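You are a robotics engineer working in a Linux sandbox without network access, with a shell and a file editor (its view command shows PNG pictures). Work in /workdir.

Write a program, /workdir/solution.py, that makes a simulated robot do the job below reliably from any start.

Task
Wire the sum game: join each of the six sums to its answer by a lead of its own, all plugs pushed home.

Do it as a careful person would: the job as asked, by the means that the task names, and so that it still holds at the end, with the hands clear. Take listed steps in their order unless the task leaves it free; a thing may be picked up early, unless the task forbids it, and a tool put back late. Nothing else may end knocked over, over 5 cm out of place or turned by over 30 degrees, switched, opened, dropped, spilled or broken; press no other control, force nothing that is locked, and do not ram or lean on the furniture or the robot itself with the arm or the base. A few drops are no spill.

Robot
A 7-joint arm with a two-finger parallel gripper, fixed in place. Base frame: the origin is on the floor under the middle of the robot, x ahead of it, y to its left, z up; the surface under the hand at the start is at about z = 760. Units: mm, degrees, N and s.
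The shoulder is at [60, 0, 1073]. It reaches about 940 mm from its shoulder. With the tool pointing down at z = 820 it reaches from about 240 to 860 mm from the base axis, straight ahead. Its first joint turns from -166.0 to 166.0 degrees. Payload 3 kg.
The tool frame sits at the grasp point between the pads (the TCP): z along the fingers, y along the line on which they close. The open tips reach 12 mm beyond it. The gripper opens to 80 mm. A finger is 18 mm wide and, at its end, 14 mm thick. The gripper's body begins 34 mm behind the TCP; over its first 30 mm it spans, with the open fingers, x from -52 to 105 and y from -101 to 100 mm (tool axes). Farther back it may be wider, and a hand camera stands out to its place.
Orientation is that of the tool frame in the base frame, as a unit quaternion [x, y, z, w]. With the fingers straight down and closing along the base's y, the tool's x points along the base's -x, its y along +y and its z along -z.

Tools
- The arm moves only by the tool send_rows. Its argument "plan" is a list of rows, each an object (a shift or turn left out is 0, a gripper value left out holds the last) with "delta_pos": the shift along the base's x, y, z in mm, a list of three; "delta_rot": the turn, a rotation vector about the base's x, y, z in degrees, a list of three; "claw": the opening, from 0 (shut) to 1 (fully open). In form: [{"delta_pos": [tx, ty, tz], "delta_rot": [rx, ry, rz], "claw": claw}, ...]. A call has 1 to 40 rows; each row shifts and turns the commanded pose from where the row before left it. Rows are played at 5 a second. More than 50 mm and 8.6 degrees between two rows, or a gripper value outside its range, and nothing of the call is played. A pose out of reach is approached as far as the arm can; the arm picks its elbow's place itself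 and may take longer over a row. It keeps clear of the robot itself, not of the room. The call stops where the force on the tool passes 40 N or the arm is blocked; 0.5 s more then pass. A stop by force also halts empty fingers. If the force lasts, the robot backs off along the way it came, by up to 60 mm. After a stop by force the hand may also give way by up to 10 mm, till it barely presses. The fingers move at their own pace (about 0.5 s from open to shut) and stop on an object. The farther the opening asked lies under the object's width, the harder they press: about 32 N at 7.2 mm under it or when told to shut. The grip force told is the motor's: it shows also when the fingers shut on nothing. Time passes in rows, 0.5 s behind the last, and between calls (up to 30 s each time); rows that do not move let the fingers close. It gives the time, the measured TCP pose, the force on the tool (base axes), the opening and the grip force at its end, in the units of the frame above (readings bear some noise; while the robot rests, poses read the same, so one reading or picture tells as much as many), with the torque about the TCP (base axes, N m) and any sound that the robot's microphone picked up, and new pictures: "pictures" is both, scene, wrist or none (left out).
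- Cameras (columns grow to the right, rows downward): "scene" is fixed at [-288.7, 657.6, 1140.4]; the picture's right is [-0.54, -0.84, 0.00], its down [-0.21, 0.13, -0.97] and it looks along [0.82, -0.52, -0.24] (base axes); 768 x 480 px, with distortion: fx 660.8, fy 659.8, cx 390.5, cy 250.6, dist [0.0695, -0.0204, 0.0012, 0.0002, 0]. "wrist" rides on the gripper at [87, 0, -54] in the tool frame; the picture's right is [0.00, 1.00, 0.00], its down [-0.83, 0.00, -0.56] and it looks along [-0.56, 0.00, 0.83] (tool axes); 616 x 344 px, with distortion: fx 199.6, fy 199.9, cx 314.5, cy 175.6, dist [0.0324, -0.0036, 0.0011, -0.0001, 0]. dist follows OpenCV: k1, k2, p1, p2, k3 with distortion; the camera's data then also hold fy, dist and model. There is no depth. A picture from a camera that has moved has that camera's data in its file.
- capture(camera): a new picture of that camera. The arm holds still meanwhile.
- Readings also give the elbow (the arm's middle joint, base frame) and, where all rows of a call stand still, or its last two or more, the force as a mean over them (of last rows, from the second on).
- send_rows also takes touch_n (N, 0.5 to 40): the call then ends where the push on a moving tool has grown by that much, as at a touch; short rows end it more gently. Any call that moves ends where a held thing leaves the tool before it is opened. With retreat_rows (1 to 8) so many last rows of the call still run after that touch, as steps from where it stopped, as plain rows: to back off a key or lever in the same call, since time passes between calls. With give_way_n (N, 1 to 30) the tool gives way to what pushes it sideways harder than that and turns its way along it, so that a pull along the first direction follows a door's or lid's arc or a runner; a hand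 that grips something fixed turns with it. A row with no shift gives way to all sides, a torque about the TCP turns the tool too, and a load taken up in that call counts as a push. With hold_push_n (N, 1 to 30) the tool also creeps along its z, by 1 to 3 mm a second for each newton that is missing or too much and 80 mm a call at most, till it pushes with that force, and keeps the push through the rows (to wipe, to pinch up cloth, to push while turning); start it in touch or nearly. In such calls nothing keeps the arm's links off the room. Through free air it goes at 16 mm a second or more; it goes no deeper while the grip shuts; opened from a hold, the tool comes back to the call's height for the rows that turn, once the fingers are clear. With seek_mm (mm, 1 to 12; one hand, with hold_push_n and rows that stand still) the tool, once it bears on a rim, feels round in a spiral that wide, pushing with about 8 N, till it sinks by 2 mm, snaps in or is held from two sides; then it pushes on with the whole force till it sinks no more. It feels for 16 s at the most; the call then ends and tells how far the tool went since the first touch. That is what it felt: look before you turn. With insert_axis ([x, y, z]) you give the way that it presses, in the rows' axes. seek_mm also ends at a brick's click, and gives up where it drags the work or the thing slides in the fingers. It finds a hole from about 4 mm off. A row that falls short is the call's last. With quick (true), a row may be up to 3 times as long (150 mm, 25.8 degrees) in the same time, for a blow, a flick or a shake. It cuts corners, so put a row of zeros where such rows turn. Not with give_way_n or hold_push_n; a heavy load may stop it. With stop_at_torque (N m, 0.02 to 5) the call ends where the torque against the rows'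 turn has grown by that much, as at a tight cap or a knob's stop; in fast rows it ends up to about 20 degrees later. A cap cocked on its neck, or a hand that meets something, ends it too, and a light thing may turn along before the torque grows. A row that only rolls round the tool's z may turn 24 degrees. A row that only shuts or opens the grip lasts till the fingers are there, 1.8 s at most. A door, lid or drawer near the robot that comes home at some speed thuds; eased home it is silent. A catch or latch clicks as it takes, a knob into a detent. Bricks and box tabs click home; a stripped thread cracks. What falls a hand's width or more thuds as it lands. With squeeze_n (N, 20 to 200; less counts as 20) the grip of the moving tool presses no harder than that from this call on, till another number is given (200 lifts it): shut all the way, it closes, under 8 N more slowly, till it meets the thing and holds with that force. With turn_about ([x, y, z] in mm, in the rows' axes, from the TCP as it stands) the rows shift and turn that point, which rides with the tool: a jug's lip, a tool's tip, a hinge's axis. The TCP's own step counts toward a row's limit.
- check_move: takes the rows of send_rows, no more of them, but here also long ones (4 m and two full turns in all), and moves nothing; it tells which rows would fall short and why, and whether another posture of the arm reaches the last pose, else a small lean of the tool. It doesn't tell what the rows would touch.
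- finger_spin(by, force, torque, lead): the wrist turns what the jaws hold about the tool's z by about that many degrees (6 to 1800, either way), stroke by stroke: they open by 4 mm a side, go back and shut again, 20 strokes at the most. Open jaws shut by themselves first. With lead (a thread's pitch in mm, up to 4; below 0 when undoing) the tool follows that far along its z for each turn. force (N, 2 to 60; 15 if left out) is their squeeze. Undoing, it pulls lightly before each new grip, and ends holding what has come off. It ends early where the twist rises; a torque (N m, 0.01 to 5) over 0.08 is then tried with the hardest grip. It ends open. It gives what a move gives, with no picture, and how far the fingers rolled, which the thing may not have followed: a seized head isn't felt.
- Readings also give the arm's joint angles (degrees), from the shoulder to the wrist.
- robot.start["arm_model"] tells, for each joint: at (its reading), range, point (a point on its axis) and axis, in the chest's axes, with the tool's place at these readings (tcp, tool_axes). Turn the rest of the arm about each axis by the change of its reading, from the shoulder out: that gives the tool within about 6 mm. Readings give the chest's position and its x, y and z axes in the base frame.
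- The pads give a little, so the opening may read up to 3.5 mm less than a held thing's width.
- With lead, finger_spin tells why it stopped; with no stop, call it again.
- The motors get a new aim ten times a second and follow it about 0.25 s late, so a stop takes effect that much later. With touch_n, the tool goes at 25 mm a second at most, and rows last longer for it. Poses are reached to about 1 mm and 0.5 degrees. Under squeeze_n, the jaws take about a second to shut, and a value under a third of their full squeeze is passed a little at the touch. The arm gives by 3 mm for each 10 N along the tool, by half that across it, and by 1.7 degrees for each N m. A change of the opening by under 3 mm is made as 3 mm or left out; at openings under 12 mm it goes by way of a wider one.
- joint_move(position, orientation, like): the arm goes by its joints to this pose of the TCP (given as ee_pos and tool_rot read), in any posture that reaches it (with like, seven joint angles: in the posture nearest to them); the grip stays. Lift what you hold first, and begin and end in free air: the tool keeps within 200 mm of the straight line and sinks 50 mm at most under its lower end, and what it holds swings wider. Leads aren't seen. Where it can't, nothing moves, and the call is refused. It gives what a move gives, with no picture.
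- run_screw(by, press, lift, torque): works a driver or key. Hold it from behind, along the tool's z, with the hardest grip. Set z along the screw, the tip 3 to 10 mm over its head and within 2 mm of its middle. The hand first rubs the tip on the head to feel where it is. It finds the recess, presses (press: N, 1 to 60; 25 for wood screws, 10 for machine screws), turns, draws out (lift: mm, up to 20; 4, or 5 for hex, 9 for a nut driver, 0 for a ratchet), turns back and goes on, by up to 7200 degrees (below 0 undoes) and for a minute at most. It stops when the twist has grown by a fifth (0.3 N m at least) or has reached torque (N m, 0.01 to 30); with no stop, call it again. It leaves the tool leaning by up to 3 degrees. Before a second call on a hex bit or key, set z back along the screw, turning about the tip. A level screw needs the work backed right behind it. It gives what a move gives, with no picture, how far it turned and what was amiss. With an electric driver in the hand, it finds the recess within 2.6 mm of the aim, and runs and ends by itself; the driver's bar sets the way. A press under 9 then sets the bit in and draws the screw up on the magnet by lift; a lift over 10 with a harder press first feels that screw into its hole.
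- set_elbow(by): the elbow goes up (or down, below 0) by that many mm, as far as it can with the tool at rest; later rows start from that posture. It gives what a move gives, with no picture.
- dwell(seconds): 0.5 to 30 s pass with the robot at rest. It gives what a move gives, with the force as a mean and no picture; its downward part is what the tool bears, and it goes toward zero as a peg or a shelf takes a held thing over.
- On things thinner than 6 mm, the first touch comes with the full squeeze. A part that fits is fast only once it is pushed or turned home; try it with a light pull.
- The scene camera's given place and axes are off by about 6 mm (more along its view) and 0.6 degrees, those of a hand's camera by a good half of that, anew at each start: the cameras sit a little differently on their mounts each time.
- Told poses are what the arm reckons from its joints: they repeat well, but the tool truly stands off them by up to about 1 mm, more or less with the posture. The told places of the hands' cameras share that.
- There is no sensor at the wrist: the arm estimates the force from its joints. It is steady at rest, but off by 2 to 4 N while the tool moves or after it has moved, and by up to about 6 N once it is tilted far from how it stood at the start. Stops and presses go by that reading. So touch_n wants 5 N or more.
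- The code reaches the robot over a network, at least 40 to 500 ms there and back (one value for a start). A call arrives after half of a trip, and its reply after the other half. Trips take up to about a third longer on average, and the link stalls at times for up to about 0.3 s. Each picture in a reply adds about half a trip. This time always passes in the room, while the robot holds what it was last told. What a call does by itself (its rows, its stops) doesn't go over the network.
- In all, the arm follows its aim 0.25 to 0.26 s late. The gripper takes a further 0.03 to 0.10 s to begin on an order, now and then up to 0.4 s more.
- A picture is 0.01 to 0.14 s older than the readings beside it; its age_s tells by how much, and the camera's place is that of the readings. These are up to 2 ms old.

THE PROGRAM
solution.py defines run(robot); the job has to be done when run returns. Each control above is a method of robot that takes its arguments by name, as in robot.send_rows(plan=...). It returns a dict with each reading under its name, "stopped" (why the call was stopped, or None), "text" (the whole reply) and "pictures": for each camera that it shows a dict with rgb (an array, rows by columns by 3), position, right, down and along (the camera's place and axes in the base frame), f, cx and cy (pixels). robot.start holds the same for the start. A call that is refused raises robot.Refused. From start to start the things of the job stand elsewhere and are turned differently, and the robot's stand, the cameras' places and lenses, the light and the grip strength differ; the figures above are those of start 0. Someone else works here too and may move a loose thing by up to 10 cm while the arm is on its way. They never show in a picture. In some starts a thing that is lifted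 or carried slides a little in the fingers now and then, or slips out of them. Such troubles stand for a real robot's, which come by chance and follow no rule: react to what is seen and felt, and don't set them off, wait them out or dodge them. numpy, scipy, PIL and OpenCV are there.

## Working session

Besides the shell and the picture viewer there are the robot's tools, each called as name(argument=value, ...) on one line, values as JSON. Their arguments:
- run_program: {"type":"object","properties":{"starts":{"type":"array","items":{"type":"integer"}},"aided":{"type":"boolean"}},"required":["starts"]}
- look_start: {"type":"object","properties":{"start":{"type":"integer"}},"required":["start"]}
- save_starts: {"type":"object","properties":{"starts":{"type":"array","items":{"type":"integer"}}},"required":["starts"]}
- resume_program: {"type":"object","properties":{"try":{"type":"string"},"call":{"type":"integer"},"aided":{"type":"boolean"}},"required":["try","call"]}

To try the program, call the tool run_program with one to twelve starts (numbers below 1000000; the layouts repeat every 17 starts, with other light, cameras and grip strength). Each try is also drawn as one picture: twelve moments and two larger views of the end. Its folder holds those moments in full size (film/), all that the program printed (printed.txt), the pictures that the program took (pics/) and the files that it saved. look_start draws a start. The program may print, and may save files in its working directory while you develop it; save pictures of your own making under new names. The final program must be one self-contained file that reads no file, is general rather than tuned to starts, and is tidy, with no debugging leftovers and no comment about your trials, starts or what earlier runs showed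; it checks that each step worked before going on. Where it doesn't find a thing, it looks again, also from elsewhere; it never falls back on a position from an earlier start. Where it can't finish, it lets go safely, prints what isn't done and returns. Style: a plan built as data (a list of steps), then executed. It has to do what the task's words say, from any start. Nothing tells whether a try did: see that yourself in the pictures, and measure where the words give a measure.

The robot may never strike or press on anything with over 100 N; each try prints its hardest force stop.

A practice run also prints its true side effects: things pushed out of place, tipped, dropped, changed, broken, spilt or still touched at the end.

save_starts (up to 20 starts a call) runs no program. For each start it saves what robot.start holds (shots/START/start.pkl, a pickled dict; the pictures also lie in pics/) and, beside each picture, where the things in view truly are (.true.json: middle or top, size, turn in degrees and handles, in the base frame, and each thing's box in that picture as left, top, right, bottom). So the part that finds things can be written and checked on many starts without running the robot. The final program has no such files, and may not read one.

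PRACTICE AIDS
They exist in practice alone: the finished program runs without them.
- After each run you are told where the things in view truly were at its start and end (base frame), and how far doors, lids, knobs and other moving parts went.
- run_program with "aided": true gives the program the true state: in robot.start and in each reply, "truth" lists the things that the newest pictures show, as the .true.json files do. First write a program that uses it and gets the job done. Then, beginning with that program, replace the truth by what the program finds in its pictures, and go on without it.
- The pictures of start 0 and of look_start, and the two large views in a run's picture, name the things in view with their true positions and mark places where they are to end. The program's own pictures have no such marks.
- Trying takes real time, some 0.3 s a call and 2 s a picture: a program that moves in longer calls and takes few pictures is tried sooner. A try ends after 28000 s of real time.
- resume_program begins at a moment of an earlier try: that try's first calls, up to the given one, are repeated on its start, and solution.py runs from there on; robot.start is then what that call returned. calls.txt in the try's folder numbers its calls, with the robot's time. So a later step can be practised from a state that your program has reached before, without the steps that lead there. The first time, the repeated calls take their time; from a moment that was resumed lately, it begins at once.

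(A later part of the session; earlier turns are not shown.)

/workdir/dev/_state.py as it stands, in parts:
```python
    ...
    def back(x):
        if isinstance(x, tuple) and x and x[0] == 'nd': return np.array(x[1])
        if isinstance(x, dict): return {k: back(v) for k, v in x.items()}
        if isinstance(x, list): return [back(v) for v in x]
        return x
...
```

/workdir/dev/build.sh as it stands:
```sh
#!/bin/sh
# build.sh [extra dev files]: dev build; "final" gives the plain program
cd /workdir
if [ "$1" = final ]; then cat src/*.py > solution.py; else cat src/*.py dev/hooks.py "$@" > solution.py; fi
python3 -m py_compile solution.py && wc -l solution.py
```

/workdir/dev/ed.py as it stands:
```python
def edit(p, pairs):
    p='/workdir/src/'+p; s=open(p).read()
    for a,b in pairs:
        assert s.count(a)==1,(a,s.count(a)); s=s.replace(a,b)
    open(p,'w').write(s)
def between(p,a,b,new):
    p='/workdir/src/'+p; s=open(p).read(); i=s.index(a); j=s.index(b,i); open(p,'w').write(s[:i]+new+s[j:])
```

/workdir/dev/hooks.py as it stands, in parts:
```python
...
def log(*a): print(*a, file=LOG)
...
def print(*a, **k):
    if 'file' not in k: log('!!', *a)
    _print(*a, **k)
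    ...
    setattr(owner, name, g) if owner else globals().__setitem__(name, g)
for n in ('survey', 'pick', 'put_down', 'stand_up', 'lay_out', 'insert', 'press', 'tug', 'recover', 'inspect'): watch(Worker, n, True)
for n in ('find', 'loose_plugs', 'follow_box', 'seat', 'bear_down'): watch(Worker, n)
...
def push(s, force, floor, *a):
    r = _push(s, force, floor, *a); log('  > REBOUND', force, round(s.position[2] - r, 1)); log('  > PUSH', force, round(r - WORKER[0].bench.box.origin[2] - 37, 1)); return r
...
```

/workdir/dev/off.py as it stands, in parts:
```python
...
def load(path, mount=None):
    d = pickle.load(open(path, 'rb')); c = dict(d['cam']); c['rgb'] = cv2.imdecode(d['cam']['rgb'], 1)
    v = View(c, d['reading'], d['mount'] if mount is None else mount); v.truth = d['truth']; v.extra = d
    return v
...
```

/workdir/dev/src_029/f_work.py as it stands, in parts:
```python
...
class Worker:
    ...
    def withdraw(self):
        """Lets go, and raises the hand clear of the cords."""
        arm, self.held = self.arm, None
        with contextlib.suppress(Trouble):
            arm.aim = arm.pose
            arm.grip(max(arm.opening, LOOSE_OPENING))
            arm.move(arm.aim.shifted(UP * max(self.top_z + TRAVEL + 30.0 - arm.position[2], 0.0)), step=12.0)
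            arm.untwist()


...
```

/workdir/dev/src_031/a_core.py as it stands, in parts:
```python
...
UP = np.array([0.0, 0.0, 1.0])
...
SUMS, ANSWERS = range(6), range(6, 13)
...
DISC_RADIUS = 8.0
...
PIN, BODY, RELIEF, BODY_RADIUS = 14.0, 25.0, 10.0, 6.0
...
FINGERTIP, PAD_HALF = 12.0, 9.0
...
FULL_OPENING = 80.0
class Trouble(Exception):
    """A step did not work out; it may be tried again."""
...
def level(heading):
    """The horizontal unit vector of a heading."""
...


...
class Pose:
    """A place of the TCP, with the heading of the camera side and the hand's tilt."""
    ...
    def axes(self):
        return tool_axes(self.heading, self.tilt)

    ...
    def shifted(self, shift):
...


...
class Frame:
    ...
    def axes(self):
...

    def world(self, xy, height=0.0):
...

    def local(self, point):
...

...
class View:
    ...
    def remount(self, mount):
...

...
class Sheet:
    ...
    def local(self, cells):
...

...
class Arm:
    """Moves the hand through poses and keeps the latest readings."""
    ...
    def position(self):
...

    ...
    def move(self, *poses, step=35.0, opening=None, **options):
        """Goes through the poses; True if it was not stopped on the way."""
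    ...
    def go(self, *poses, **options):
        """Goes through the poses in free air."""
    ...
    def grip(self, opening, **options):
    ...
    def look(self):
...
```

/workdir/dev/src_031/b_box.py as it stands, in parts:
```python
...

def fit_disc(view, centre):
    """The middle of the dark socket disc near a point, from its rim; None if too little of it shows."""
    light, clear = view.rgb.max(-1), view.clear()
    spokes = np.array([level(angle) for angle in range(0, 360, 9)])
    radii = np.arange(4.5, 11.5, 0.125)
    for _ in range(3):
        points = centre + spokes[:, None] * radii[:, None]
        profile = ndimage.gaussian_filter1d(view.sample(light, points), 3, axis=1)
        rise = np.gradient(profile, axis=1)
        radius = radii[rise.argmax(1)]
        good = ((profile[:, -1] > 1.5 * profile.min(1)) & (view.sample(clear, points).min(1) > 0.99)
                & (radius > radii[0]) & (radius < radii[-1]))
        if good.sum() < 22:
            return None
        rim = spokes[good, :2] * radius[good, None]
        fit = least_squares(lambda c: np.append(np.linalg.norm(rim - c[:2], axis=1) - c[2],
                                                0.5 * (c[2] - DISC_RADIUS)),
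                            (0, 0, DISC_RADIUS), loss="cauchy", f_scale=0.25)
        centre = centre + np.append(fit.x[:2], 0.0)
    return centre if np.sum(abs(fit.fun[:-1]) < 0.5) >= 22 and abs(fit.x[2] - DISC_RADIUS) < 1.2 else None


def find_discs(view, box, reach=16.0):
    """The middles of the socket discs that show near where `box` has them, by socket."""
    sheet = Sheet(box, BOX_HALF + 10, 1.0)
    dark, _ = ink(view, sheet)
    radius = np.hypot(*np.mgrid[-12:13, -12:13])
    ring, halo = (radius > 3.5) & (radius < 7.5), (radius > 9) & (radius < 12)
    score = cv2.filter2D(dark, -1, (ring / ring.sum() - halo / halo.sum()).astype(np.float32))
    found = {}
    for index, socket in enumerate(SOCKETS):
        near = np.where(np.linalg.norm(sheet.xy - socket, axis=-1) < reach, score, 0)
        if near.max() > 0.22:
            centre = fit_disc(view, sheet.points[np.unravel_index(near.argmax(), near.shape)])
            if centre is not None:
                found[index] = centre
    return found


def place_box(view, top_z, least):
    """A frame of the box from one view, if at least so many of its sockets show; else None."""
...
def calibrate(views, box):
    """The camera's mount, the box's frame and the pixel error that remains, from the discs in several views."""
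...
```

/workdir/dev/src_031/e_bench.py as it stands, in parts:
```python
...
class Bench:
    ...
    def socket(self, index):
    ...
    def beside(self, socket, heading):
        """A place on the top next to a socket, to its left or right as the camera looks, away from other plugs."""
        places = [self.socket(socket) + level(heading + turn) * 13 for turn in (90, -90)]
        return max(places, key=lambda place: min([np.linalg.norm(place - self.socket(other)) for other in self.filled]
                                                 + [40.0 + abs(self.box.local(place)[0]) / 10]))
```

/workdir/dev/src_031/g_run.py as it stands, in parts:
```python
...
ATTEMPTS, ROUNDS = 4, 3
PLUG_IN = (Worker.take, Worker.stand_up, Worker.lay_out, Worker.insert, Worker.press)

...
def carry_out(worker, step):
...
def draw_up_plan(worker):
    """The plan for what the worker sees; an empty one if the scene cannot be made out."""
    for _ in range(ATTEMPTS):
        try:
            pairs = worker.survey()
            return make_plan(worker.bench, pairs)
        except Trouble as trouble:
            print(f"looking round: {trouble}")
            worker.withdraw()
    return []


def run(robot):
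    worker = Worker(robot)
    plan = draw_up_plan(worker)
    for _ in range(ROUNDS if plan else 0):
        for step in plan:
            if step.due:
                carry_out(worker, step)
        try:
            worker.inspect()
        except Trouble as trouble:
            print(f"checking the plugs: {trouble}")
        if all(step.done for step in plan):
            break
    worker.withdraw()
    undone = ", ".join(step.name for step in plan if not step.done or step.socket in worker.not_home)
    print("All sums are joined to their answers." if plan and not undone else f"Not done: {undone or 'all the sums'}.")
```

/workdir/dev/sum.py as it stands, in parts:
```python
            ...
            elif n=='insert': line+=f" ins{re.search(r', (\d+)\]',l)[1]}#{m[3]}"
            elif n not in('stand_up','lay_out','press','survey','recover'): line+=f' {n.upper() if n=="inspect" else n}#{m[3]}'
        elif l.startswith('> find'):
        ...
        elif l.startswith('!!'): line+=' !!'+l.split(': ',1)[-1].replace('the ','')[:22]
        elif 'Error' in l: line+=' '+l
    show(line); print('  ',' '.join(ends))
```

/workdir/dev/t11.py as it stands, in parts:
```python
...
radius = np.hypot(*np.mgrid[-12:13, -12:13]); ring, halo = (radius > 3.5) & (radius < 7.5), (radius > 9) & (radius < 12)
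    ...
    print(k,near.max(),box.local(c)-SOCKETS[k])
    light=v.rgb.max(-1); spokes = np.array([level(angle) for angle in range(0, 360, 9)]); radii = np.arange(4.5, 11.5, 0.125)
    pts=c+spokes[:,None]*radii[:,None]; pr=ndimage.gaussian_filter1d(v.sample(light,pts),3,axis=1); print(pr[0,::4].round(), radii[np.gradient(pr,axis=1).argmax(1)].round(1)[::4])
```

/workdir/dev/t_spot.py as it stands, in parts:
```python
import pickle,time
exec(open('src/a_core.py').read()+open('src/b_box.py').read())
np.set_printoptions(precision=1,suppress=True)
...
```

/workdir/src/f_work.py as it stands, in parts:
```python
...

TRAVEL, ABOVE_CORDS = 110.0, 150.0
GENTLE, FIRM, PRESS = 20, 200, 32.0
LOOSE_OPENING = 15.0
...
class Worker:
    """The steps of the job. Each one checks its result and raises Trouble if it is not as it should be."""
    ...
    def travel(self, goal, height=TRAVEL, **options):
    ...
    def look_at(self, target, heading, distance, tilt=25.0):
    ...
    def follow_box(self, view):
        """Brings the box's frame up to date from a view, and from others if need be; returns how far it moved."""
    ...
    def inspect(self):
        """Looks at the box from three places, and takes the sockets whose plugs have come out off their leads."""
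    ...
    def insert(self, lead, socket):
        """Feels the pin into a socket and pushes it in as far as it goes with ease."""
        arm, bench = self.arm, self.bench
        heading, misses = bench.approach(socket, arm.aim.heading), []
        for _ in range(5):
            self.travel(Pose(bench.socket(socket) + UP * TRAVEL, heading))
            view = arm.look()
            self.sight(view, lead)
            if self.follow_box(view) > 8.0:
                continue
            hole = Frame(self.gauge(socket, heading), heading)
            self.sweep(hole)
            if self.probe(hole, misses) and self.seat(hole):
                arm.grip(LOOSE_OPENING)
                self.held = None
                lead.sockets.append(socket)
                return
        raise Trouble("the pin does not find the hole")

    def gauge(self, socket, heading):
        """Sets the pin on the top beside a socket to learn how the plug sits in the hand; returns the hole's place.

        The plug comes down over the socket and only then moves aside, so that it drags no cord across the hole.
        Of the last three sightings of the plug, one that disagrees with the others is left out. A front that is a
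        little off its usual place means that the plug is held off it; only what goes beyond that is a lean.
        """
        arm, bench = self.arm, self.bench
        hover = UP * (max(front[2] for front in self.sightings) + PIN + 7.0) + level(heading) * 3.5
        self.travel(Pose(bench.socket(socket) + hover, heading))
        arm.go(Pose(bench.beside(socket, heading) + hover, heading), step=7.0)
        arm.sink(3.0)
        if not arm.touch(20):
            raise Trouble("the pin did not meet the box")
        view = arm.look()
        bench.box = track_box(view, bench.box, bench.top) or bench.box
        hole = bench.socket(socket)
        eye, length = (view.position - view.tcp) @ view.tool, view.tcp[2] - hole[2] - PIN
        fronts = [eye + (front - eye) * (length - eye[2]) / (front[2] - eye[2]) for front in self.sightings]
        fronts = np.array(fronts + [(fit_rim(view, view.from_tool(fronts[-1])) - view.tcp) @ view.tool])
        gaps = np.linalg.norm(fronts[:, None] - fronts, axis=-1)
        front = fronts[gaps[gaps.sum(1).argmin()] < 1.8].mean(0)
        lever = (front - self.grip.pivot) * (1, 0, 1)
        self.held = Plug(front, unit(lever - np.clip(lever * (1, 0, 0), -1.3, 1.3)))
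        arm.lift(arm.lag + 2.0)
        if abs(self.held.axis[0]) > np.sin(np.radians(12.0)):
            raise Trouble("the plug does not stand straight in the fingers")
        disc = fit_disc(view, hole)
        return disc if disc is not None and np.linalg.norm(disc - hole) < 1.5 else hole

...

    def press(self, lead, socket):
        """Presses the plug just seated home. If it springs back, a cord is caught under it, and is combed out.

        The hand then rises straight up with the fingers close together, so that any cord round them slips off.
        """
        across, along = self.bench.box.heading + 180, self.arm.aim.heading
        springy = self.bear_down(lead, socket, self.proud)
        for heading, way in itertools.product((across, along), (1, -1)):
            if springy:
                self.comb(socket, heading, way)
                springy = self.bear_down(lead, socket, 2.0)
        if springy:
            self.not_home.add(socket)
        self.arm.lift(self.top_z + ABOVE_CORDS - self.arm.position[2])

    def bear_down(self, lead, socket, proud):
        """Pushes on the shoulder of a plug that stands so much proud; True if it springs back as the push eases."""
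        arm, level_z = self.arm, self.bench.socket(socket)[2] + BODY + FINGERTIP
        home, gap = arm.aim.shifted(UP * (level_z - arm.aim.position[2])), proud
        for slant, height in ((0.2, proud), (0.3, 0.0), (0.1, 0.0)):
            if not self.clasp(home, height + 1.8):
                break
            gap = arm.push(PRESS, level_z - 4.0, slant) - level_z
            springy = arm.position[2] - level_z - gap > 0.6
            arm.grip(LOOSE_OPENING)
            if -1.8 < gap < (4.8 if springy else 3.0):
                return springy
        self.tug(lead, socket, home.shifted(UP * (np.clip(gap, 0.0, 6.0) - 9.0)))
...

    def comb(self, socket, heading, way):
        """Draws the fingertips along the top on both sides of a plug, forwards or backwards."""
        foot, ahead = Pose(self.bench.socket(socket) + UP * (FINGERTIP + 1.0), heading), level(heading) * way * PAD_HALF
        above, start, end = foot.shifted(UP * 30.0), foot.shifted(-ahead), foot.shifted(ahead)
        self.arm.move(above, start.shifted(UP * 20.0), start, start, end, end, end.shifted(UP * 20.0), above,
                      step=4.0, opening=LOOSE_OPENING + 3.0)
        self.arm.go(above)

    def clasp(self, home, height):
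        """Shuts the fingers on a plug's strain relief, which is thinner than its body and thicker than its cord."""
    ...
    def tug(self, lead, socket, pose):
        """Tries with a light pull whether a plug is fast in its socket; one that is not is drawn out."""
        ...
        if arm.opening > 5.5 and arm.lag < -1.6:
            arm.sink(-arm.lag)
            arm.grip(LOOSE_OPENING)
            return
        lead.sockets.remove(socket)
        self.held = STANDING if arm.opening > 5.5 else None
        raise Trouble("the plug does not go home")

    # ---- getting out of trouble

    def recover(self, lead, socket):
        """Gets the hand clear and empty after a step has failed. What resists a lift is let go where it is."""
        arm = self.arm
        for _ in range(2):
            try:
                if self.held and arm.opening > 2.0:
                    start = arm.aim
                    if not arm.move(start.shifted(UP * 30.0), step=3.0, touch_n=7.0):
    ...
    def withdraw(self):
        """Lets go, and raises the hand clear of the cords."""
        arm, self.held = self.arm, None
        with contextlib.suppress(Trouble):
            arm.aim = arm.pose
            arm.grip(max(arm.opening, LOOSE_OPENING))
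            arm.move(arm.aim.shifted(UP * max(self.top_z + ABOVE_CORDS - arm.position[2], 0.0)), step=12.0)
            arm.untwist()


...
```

```bash
cd /workdir && python3 - <<'EOF'
exec(open('/workdir/dev/ed.py').read())
edit('b_box.py',[
('''def fit_disc(view, centre):
    """The middle of the dark socket disc near a point, from its rim; None if too little of it shows."""
''','''def fit_disc(view, centre, slack=1.2):
    """The middle of the socket disc near a point; None if little of its rim shows or its radius is off by `slack`."""
'''),
('''    radii = np.arange(4.5, 11.5, 0.125)
''','''    radii = np.arange(4.5, DISC_RADIUS + slack + 2.3, 0.125)
'''),
('''        fit = least_squares(lambda c: np.append(np.linalg.norm(rim - c[:2], axis=1) - c[2],
                                                0.5 * (c[2] - DISC_RADIUS)),
                            (0, 0, DISC_RADIUS), loss="cauchy", f_scale=0.25)
''','''        fit = least_squares(lambda c: np.append(np.linalg.norm(rim - c[:2], axis=1) - c[2],
                                                0.5 * (c[2] - DISC_RADIUS)),
                            (0, 0, np.median(radius[good])), loss="cauchy", f_scale=0.25)
'''),
('''abs(fit.x[2] - DISC_RADIUS) < 1.2 else None''','''abs(fit.x[2] - DISC_RADIUS) < slack else None'''),
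('''            centre = fit_disc(view, sheet.points[np.unravel_index(near.argmax(), near.shape)])
''','''            centre = fit_disc(view, sheet.points[np.unravel_index(near.argmax(), near.shape)], 2.6)
'''),
])
edit('e_bench.py',[
('''                                                 + [40.0 + abs(self.box.local(place)[0]) / 10]))
''','''                                                 + [40.0 + abs(self.box.local(place)[0]) / 10]))

    def landing(self, socket, heading):
        """Where to bring a plug down without dragging a cord across its socket or treading on one.

        Cords arch inside the row of answers, so those are reached from outside; they hang on both sides of the sums.
        """
        return self.beside(socket, heading) if socket in ANSWERS else self.socket(socket)
'''),
])
edit('f_work.py',[
('''TRAVEL, ABOVE_CORDS = 110.0, 150.0
''','''TRAVEL, CORDS_TAUT = 110.0, 190.0
'''),
('''            self.travel(Pose(bench.socket(socket) + UP * TRAVEL, heading))
''','''            self.travel(Pose(bench.landing(socket, heading) + UP * TRAVEL, heading))
'''),
('''        The plug comes down over the socket and only then moves aside, so that it drags no cord across the hole.
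''',''),
('''        self.travel(Pose(bench.socket(socket) + hover, heading))
''','''        self.travel(Pose(bench.landing(socket, heading) + hover, heading))
'''),
('''max(self.top_z + ABOVE_CORDS - arm.position[2], 0.0)''','''max(self.top_z + TRAVEL + 30.0 - arm.position[2], 0.0)'''),
])
between('f_work.py','    def press(self','    def comb(self','''    def press(self, lead, socket):
        """Presses the plug just seated home. If it stays proud, a cord is caught under it, and is combed out."""
        across, along = self.bench.box.heading + 180, self.arm.aim.heading
        home = self.bear_down(lead, socket, self.proud)
        for heading, way in itertools.product((across, along), (1, -1)):
            if not home:
                self.comb(socket, heading, way)
                home = self.bear_down(lead, socket, 2.0)
        if not home:
            self.not_home.add(socket)

    def bear_down(self, lead, socket, proud):
        """Pushes on the shoulder of a plug that stands so much proud; True if it goes home and doesn't spring back."""
        arm, level_z = self.arm, self.bench.socket(socket)[2] + BODY + FINGERTIP
        home, gap = arm.aim.shifted(UP * (level_z - arm.aim.position[2])), proud
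        for slant, height in ((0.2, proud), (0.3, 0.0), (0.1, 0.0)):
            if not self.clasp(home, height + 1.8):
                break
            gap = arm.push(PRESS, level_z - 4.0, slant) - level_z
            springy = arm.position[2] - level_z - gap > 0.6
            arm.grip(LOOSE_OPENING)
            if -1.8 < gap < (4.8 if springy else 3.0):
                return not springy
        self.tug(lead, socket, home.shifted(UP * (np.clip(gap, 0.0, 6.0) - 9.0)))
        return gap < 3.0

''')
edit('f_work.py',[
('''    # ---- getting out of trouble
''','''    def back_off(self, lead, socket):
        """Rises from a plug while the fingers open, and on till a cord that hangs on a pad would pull.

        Such a cord is slackened, and stripped off by a step to the side.
        """
        arm = self.arm

        def pose(height, aside=0.0):
            return Pose(self.bench.socket(socket) + UP * height + level(heading + 90) * aside, heading)

        heading = arm.aim.heading
        for height, opening in ((50, LOOSE_OPENING), (58, 40), (76, 60), (95, FULL_OPENING)):
            arm.go(pose(height), step=6.0, opening=opening)
        for aside in (0, 55, -55, 80, -80):
            if aside:
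                arm.go(arm.aim.shifted(UP * (self.top_z + 65 - arm.aim.position[2])), pose(65, aside), pose(95, aside),
                       step=12.0)
            if arm.move(pose(CORDS_TAUT, aside), step=5.0, touch_n=4.0):
                return
        arm.go(pose(TRAVEL))
        raise Trouble("a cord hangs on the hand")

    # ---- getting out of trouble
'''),
])
edit('g_run.py',[
('''Worker.insert, Worker.press)''','''Worker.insert, Worker.press, Worker.back_off)'''),
])
between('g_run.py','def run(robot):','    worker.withdraw()\n    undone','''def check(worker):
    """Lets the worker look over the plugs; True if it could."""
    try:
        worker.inspect()
        return True
    except Trouble as trouble:
        print(f"checking the plugs: {trouble}")
        return False


def run(robot):
    worker = Worker(robot)
    plan, checked = draw_up_plan(worker), False
    for _ in range(ROUNDS if plan else 0):
        for step in plan:
            if step.due:
                carry_out(worker, step)
        checked = check(worker)
        if checked and all(step.done for step in plan):
            break
''')
s=open('/workdir/src/g_run.py').read(); i=s.index('    undone = ')
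open('/workdir/src/g_run.py','w').write(s[:i]+'''    undone = [step.name for step in plan if not step.done or step.socket in worker.not_home]
    if not checked:
        undone.append("the last look at the plugs" if plan else "all the sums")
    print(f"Not done: {', '.join(undone)}." if undone else "All sums are joined to their answers.")
''')
s=open('/workdir/dev/hooks.py').read()
s=s.replace("'press', 'tug',","'press', 'back_off', 'tug',").replace("Worker.insert, Worker.press)","Worker.insert, Worker.press, Worker.back_off)")
open('/workdir/dev/hooks.py','w').write(s)
s=open('/workdir/dev/sum.py').read().replace("'press','survey'","'press','back_off','survey'")
s=s.replace("        elif 'Error' in l","        elif ' to4 stopped' in l: line+=' HOOK'\n        elif l.startswith('> COMB'): line+=' COMB'\n        elif 'Error' in l").replace("DOWN|","DOWN|HOOK|COMB|")
open('/workdir/dev/sum.py','w').write(s)
EOF
python3 dev/t11.py | head -24
cat > dev/t13.py <<'EOF'
# calibration with the told camera pose spoilt further
exec(open('/workdir/dev/off.py').read())
rng=np.random.default_rng(0)
for run in sorted(glob.glob('/workdir/runs/030_start*'))[:8]:
    true=pickle.load(open(run+'/v012.pkl','rb'))['mount']; out=[]
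    for along in (None,-22,22):
        V=[load(f'{run}/v{i:03d}.pkl',np.zeros(6)) for i in range(8)]
        if along:
            d=true-np.r_[rng.choice([-7,7],2),along,rng.choice([-1,1],3)]
            for v in V:
                v.remount(d); v.picture.update(position=v.position,right=v.axes[:,0],down=v.axes[:,1],along=v.axes[:,2]); v.remount(np.zeros(6))
        try:
            assert place_box(V[0],805.,4),'first'
            box=place_box(V[1],805.,10); assert box,'second'
            for _ in range(2): m,box,e=calibrate(V[2:],box)
            if along is None: ref=box; out.append(f'd{abs(m-true).max():.2f} e{e:.2f}')
            else: out.append(f'{along}: m{m[2]:.1f} e{e:.2f} box{np.abs(box.origin-ref.origin).max():.2f}')
        except (Trouble,AssertionError) as t: out.append(f'{along}: {t}')
    print(run[-8:],' | '.join(out),flush=True)
EOF
python3 dev/t13.py
```

```text
Frame(origin=array([613.45, 249.08, 805.  ]), heading=np.float64(0.2113209683027861))
[0, 1, 2, 3, 4, 5, 6, 7, 8, 9, 10, 11, 12] [5.53 1.57]
[0, 1, 2, 3, 4, 5, 6, 7, 8, 9, 10, 11, 12] [0.01 0.01]
[0, 1, 6, 7, 8] [ 3.54 -1.05]
[0, 1, 2, 3, 4, 6, 7, 8, 9, 10] [ 2.17 -4.93]
[0, 1, 2, 3, 4, 5, 6, 7, 8, 9, 10, 11, 12] [ 0.42 -0.06]
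[0, 1, 2, 3, 4, 5, 6, 7, 8, 9, 10, 11, 12] [0.52 0.16]
[1, 2, 3, 4, 5, 8, 9, 10, 11, 12] [-0.63  5.72]
[4, 5, 11, 12] [-0.85  3.26]
[ 2.47 -1.19 13.03 -0.02 -0.18  0.09] Frame(origin=array([615.  , 250.92, 805.64]), heading=np.float64(0.10342815809828915)) 0.18474469868153537
[0, 1, 6, 7, 8]
[0, 1, 2, 3, 4, 6, 7, 8, 9, 10]
[0, 1, 2, 3, 4, 5, 6, 7, 8, 9, 10, 11, 12]
[0, 1, 2, 3, 4, 5, 6, 7, 8, 9, 10, 11, 12]
[1, 2, 3, 4, 5, 8, 9, 10, 11, 12]
[4, 5, 11, 12]
[ 2.47 -1.19 13.02 -0.02 -0.17  0.09] Frame(origin=array([615.  , 250.93, 805.65]), heading=np.float64(0.10552663288837055)) 0.1829123009843215
[0, 1, 6, 7, 8]
[0, 1, 2, 3, 4, 6, 7, 8, 9, 10]
[0, 1, 2, 3, 4, 5, 6, 7, 8, 9, 10, 11, 12]
[0, 1, 2, 3, 4, 5, 6, 7, 8, 9, 10, 11, 12]
[1, 2, 3, 4, 5, 8, 9, 10, 11, 12]
[4, 5, 11, 12]
0 0.6911044 [0.  0.5]
start102 d0.01 e0.14 | -22: m-21.7 e0.28 box0.02 | 22: m22.0 e0.28 box0.02
start105 d0.00 e0.14 | -22: m-22.0 e0.27 box0.04 | 22: m22.0 e0.27 box0.01
start106 d0.01 e0.13 | -22: m-21.9 e0.27 box0.01 | 22: m-23.1 e3.76 box40.05
start107 d0.01 e0.16 | -22: m-22.0 e0.28 box0.03 | 22: m22.2 e0.28 box0.01
start112 None: first | -22: first | 22: first
start113 None: first | -22: first | 22: first
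start114 None: first | -22: first | 22: first
start115 d0.06 e0.17 | -22: first | 22: m21.7 e0.29 box0.05
```

```bash
cd /workdir && python3 - <<'EOF'
s=open('/workdir/dev/t13.py').read()
s=s.replace("[:8]:",":").replace("(None,-22,22)","(None,-17,17)").replace("true=pickle.load(open(run+'/v012.pkl','rb'))['mount']; out=[]","t=open(run+'/log.txt').read(); n=t[:t.index('> survey')].count('pic v'); true=pickle.load(open(run+'/v020.pkl','rb'))['mount']; out=[]").replace("range(8)]","range(n-10,n-2)]")
open('/workdir/dev/t13.py','w').write(s)
EOF
python3 dev/t13.py
cat > dev/x8.py <<'EOF'

_plan = make_plan
def make_plan(bench, pairs): return _plan(bench, pairs)[:2]
def hook_test(w):
    arm, b = w.arm, w.bench
    for heading, shift in ((b.box.heading - 90, 62), (b.box.heading + 90, 70)):
        def at(x, y, z): return Pose(b.box.world((x, y), z), heading)
        w.travel(at(35, 10, 60), opening=80)
        arm.go(at(35, 10, 15), step=6.0)
        arm.go(at(35 - shift, 10, 15), step=6.0)
        arm.go(at(35 - shift, 10, 50), step=6.0); arm.look()
        w.cur = 0
        keep = b.socket
        b.socket = lambda i: b.box.world((35 - shift, 10))
        try: w.back_off(b.leads[0], 0)
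        except Trouble as t: print('T', t)
        del b.socket
        w.follow_box(arm.look())
        w.follow_box(w.look_at(b.box.origin, b.box.heading + 180, 230, 15))
_move = Arm.move
def move(s, *a, **k):
    r = _move(s, *a, **k)
    if k.get('touch_n') == 4.0: s.look()
    return r
Arm.move = move
Worker.inspect = hook_test
EOF
dev/build.sh dev/x8.py
```

```text
start102 d0.01 e0.14 | -17: m-16.7 e0.25 box0.02 | 17: m17.0 e0.25 box0.02
start105 d0.00 e0.14 | -17: m-17.0 e0.24 box0.03 | 17: m17.0 e0.24 box0.02
start106 d0.01 e0.13 | -17: m-16.9 e0.24 box0.01 | 17: m16.7 e0.24 box0.01
start107 d0.01 e0.16 | -17: m-17.0 e0.25 box0.02 | 17: m17.2 e0.25 box0.02
start112 d0.04 e0.15 | -17: m-17.0 e0.24 box0.01 | 17: m17.2 e0.24 box0.00
start113 d0.01 e0.16 | -17: m-17.0 e0.26 box0.01 | 17: m16.7 e0.26 box0.01
start114 d0.00 e0.13 | -17: m-16.8 e0.24 box0.02 | 17: m17.2 e0.24 box0.01
start115 d0.06 e0.17 | -17: first | 17: m16.7 e0.26 box0.01
_start34 d0.01 e0.18 | -17: m-16.9 e0.27 box0.04 | 17: m16.8 e0.27 box0.01
_start37 d0.01 e0.14 | -17: m-17.2 e0.24 box0.02 | 17: first
_start39 d0.03 e0.13 | -17: m-17.2 e0.24 box0.02 | 17: m16.9 e0.24 box0.01
_start43 d0.01 e0.09 | -17: first | 17: m16.7 e0.23 box0.03
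1725 solution.py
```

run_program(starts=[113,209,202])

```text
start 113: the program ran to its end; ended at 418 s after 219 calls; force stops 0; side effects: none; picture: runs/032_start113/film.png
truly, at the start (base frame, mm): red lead middle [101.0, 617.0, 772.0]; red plug middle [158.0, 534.0, 775.0], turned 121.0 degrees; red plug middle [185.0, 560.0, 775.0], turned -143.0 degrees; blue lead middle [155.0, 671.0, 772.0]; blue plug middle [212.0, 587.0, 775.0], turned -160.0 degrees; blue plug middle [239.0, 614.0, 775.0], turned 152.0 degrees; green lead middle [209.0, 725.0, 772.0]; green plug middle [266.0, 641.0, 775.0], turned 57.0 degrees; green plug middle [292.0, 668.0, 775.0], turned -145.0 degrees; orange lead middle [546.0, 172.0, 772.0]; orange plug middle [463.0, 229.0, 775.0], turned -160.0 degrees; orange plug middle [490.0, 256.0, 775.0], turned 56.0 degrees; purple lead middle [600.0, 226.0, 772.0]; purple plug middle [517.0, 282.0, 775.0], turned -159.0 degrees; purple plug middle [543.0, 309.0, 775.0], turned 56.0 degrees; black lead middle [654.0, 280.0, 772.0]
truly, at the end (base frame, mm): red lead middle [101.0, 617.0, 772.0]; red plug middle [158.0, 534.0, 775.0], turned 121.0 degrees; red plug middle [185.0, 560.0, 775.0], turned -143.0 degrees; blue lead middle [155.0, 671.0, 772.0]; blue plug middle [212.0, 587.0, 775.0], turned -160.0 degrees; blue plug middle [239.0, 614.0, 775.0], turned 152.0 degrees; green lead middle [209.0, 725.0, 772.0]; green plug middle [266.0, 641.0, 775.0], turned 57.0 degrees; green plug middle [292.0, 668.0, 775.0], turned -145.0 degrees; orange lead middle [421.0, 458.0, 889.0]; orange plug middle [475.0, 362.0, 816.0], turned -51.0 degrees; orange plug middle [366.0, 535.0, 816.0], turned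 175.0 degrees; purple lead middle [596.0, 224.0, 772.0]; purple plug middle [514.0, 285.0, 775.0], turned -146.0 degrees; purple plug middle [543.0, 309.0, 775.0], turned 104.0 degrees; black lead middle [654.0, 280.0, 772.0]
All sums are joined to their answers.

start 209: the program ran to its end; ended at 345 s after 220 calls; force stops 0; side effects: none; picture: runs/032_start209/film.png
truly, at the start (base frame, mm): red lead middle [508.0, 565.0, 772.0]; red plug middle [489.0, 466.0, 775.0], turned 76.0 degrees; red plug middle [527.0, 466.0, 775.0], turned 172.0 degrees; blue lead middle [583.0, 565.0, 772.0]; blue plug middle [565.0, 466.0, 775.0], turned 155.0 degrees; blue plug middle [603.0, 466.0, 775.0], turned 107.0 degrees; green lead middle [660.0, 565.0, 772.0]; green plug middle [641.0, 466.0, 775.0], turned 12.0 degrees; green plug middle [679.0, 466.0, 775.0], turned 170.0 degrees; orange lead middle [508.0, -65.0, 772.0]; orange plug middle [489.0, 35.0, 775.0], turned 155.0 degrees; orange plug middle [527.0, 35.0, 775.0], turned 11.0 degrees; purple lead middle [584.0, -65.0, 772.0]; purple plug middle [565.0, 35.0, 775.0], turned 156.0 degrees; purple plug middle [603.0, 35.0, 775.0], turned 11.0 degrees; black lead middle [660.0, -64.0, 772.0]
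truly, at the end (base frame, mm): red lead middle [508.0, 565.0, 772.0]; red plug middle [489.0, 466.0, 775.0], turned 76.0 degrees; red plug middle [527.0, 466.0, 775.0], turned 172.0 degrees; blue lead middle [583.0, 565.0, 772.0]; blue plug middle [565.0, 466.0, 775.0], turned 155.0 degrees; blue plug middle [603.0, 466.0, 775.0], turned 107.0 degrees; green lead middle [660.0, 565.0, 772.0]; green plug middle [641.0, 466.0, 775.0], turned 12.0 degrees; green plug middle [679.0, 466.0, 775.0], turned 170.0 degrees; orange lead middle [624.0, 226.0, 888.0]; orange plug middle [593.0, 121.0, 816.0], turned -82.0 degrees; orange plug middle [639.0, 320.0, 816.0], turned 156.0 degrees; purple lead middle [584.0, -65.0, 772.0]; purple plug middle [565.0, 35.0, 775.0], turned 46.0 degrees; purple plug middle [603.0, 35.0, 775.0], turned 16.0 degrees; black lead middle [660.0, -64.0, 772.0]
All sums are joined to their answers.

start 202: the program ran to its end; ended at 354 s after 215 calls; force stops 0; side effects: none; picture: runs/032_start202/film.png
truly, at the start (base frame, mm): red lead middle [101.0, 688.0, 772.0]; red plug middle [158.0, 604.0, 775.0], turned 121.0 degrees; red plug middle [185.0, 631.0, 775.0], turned -143.0 degrees; blue lead middle [155.0, 741.0, 772.0]; blue plug middle [212.0, 658.0, 775.0], turned -160.0 degrees; blue plug middle [239.0, 685.0, 775.0], turned 152.0 degrees; green lead middle [209.0, 795.0, 772.0]; green plug middle [266.0, 712.0, 775.0], turned 57.0 degrees; green plug middle [292.0, 739.0, 775.0], turned -145.0 degrees; orange lead middle [546.0, 243.0, 772.0]; orange plug middle [463.0, 299.0, 775.0], turned -160.0 degrees; orange plug middle [490.0, 326.0, 775.0], turned 56.0 degrees; purple lead middle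 [600.0, 296.0, 772.0]; purple plug middle [517.0, 353.0, 775.0], turned -159.0 degrees; purple plug middle [543.0, 380.0, 775.0], turned 56.0 degrees; black lead middle [654.0, 350.0, 772.0]
truly, at the end (base frame, mm): red lead middle [101.0, 688.0, 772.0]; red plug middle [158.0, 604.0, 775.0], turned 121.0 degrees; red plug middle [185.0, 631.0, 775.0], turned -143.0 degrees; blue lead middle [155.0, 741.0, 772.0]; blue plug middle [212.0, 658.0, 775.0], turned -160.0 degrees; blue plug middle [239.0, 685.0, 775.0], turned 152.0 degrees; green lead middle [209.0, 795.0, 772.0]; green plug middle [266.0, 712.0, 775.0], turned 57.0 degrees; green plug middle [292.0, 739.0, 775.0], turned -145.0 degrees; orange lead middle [417.0, 530.0, 889.0]; orange plug middle [473.0, 436.0, 816.0], turned -42.0 degrees; orange plug middle [362.0, 607.0, 816.0], turned -158.0 degrees; purple lead middle [600.0, 296.0, 772.0]; purple plug middle [517.0, 353.0, 775.0], turned 89.0 degrees; purple plug middle [543.0, 380.0, 775.0], turned 61.0 degrees; black lead middle [654.0, 350.0, 772.0]
All sums are joined to their answers.
```

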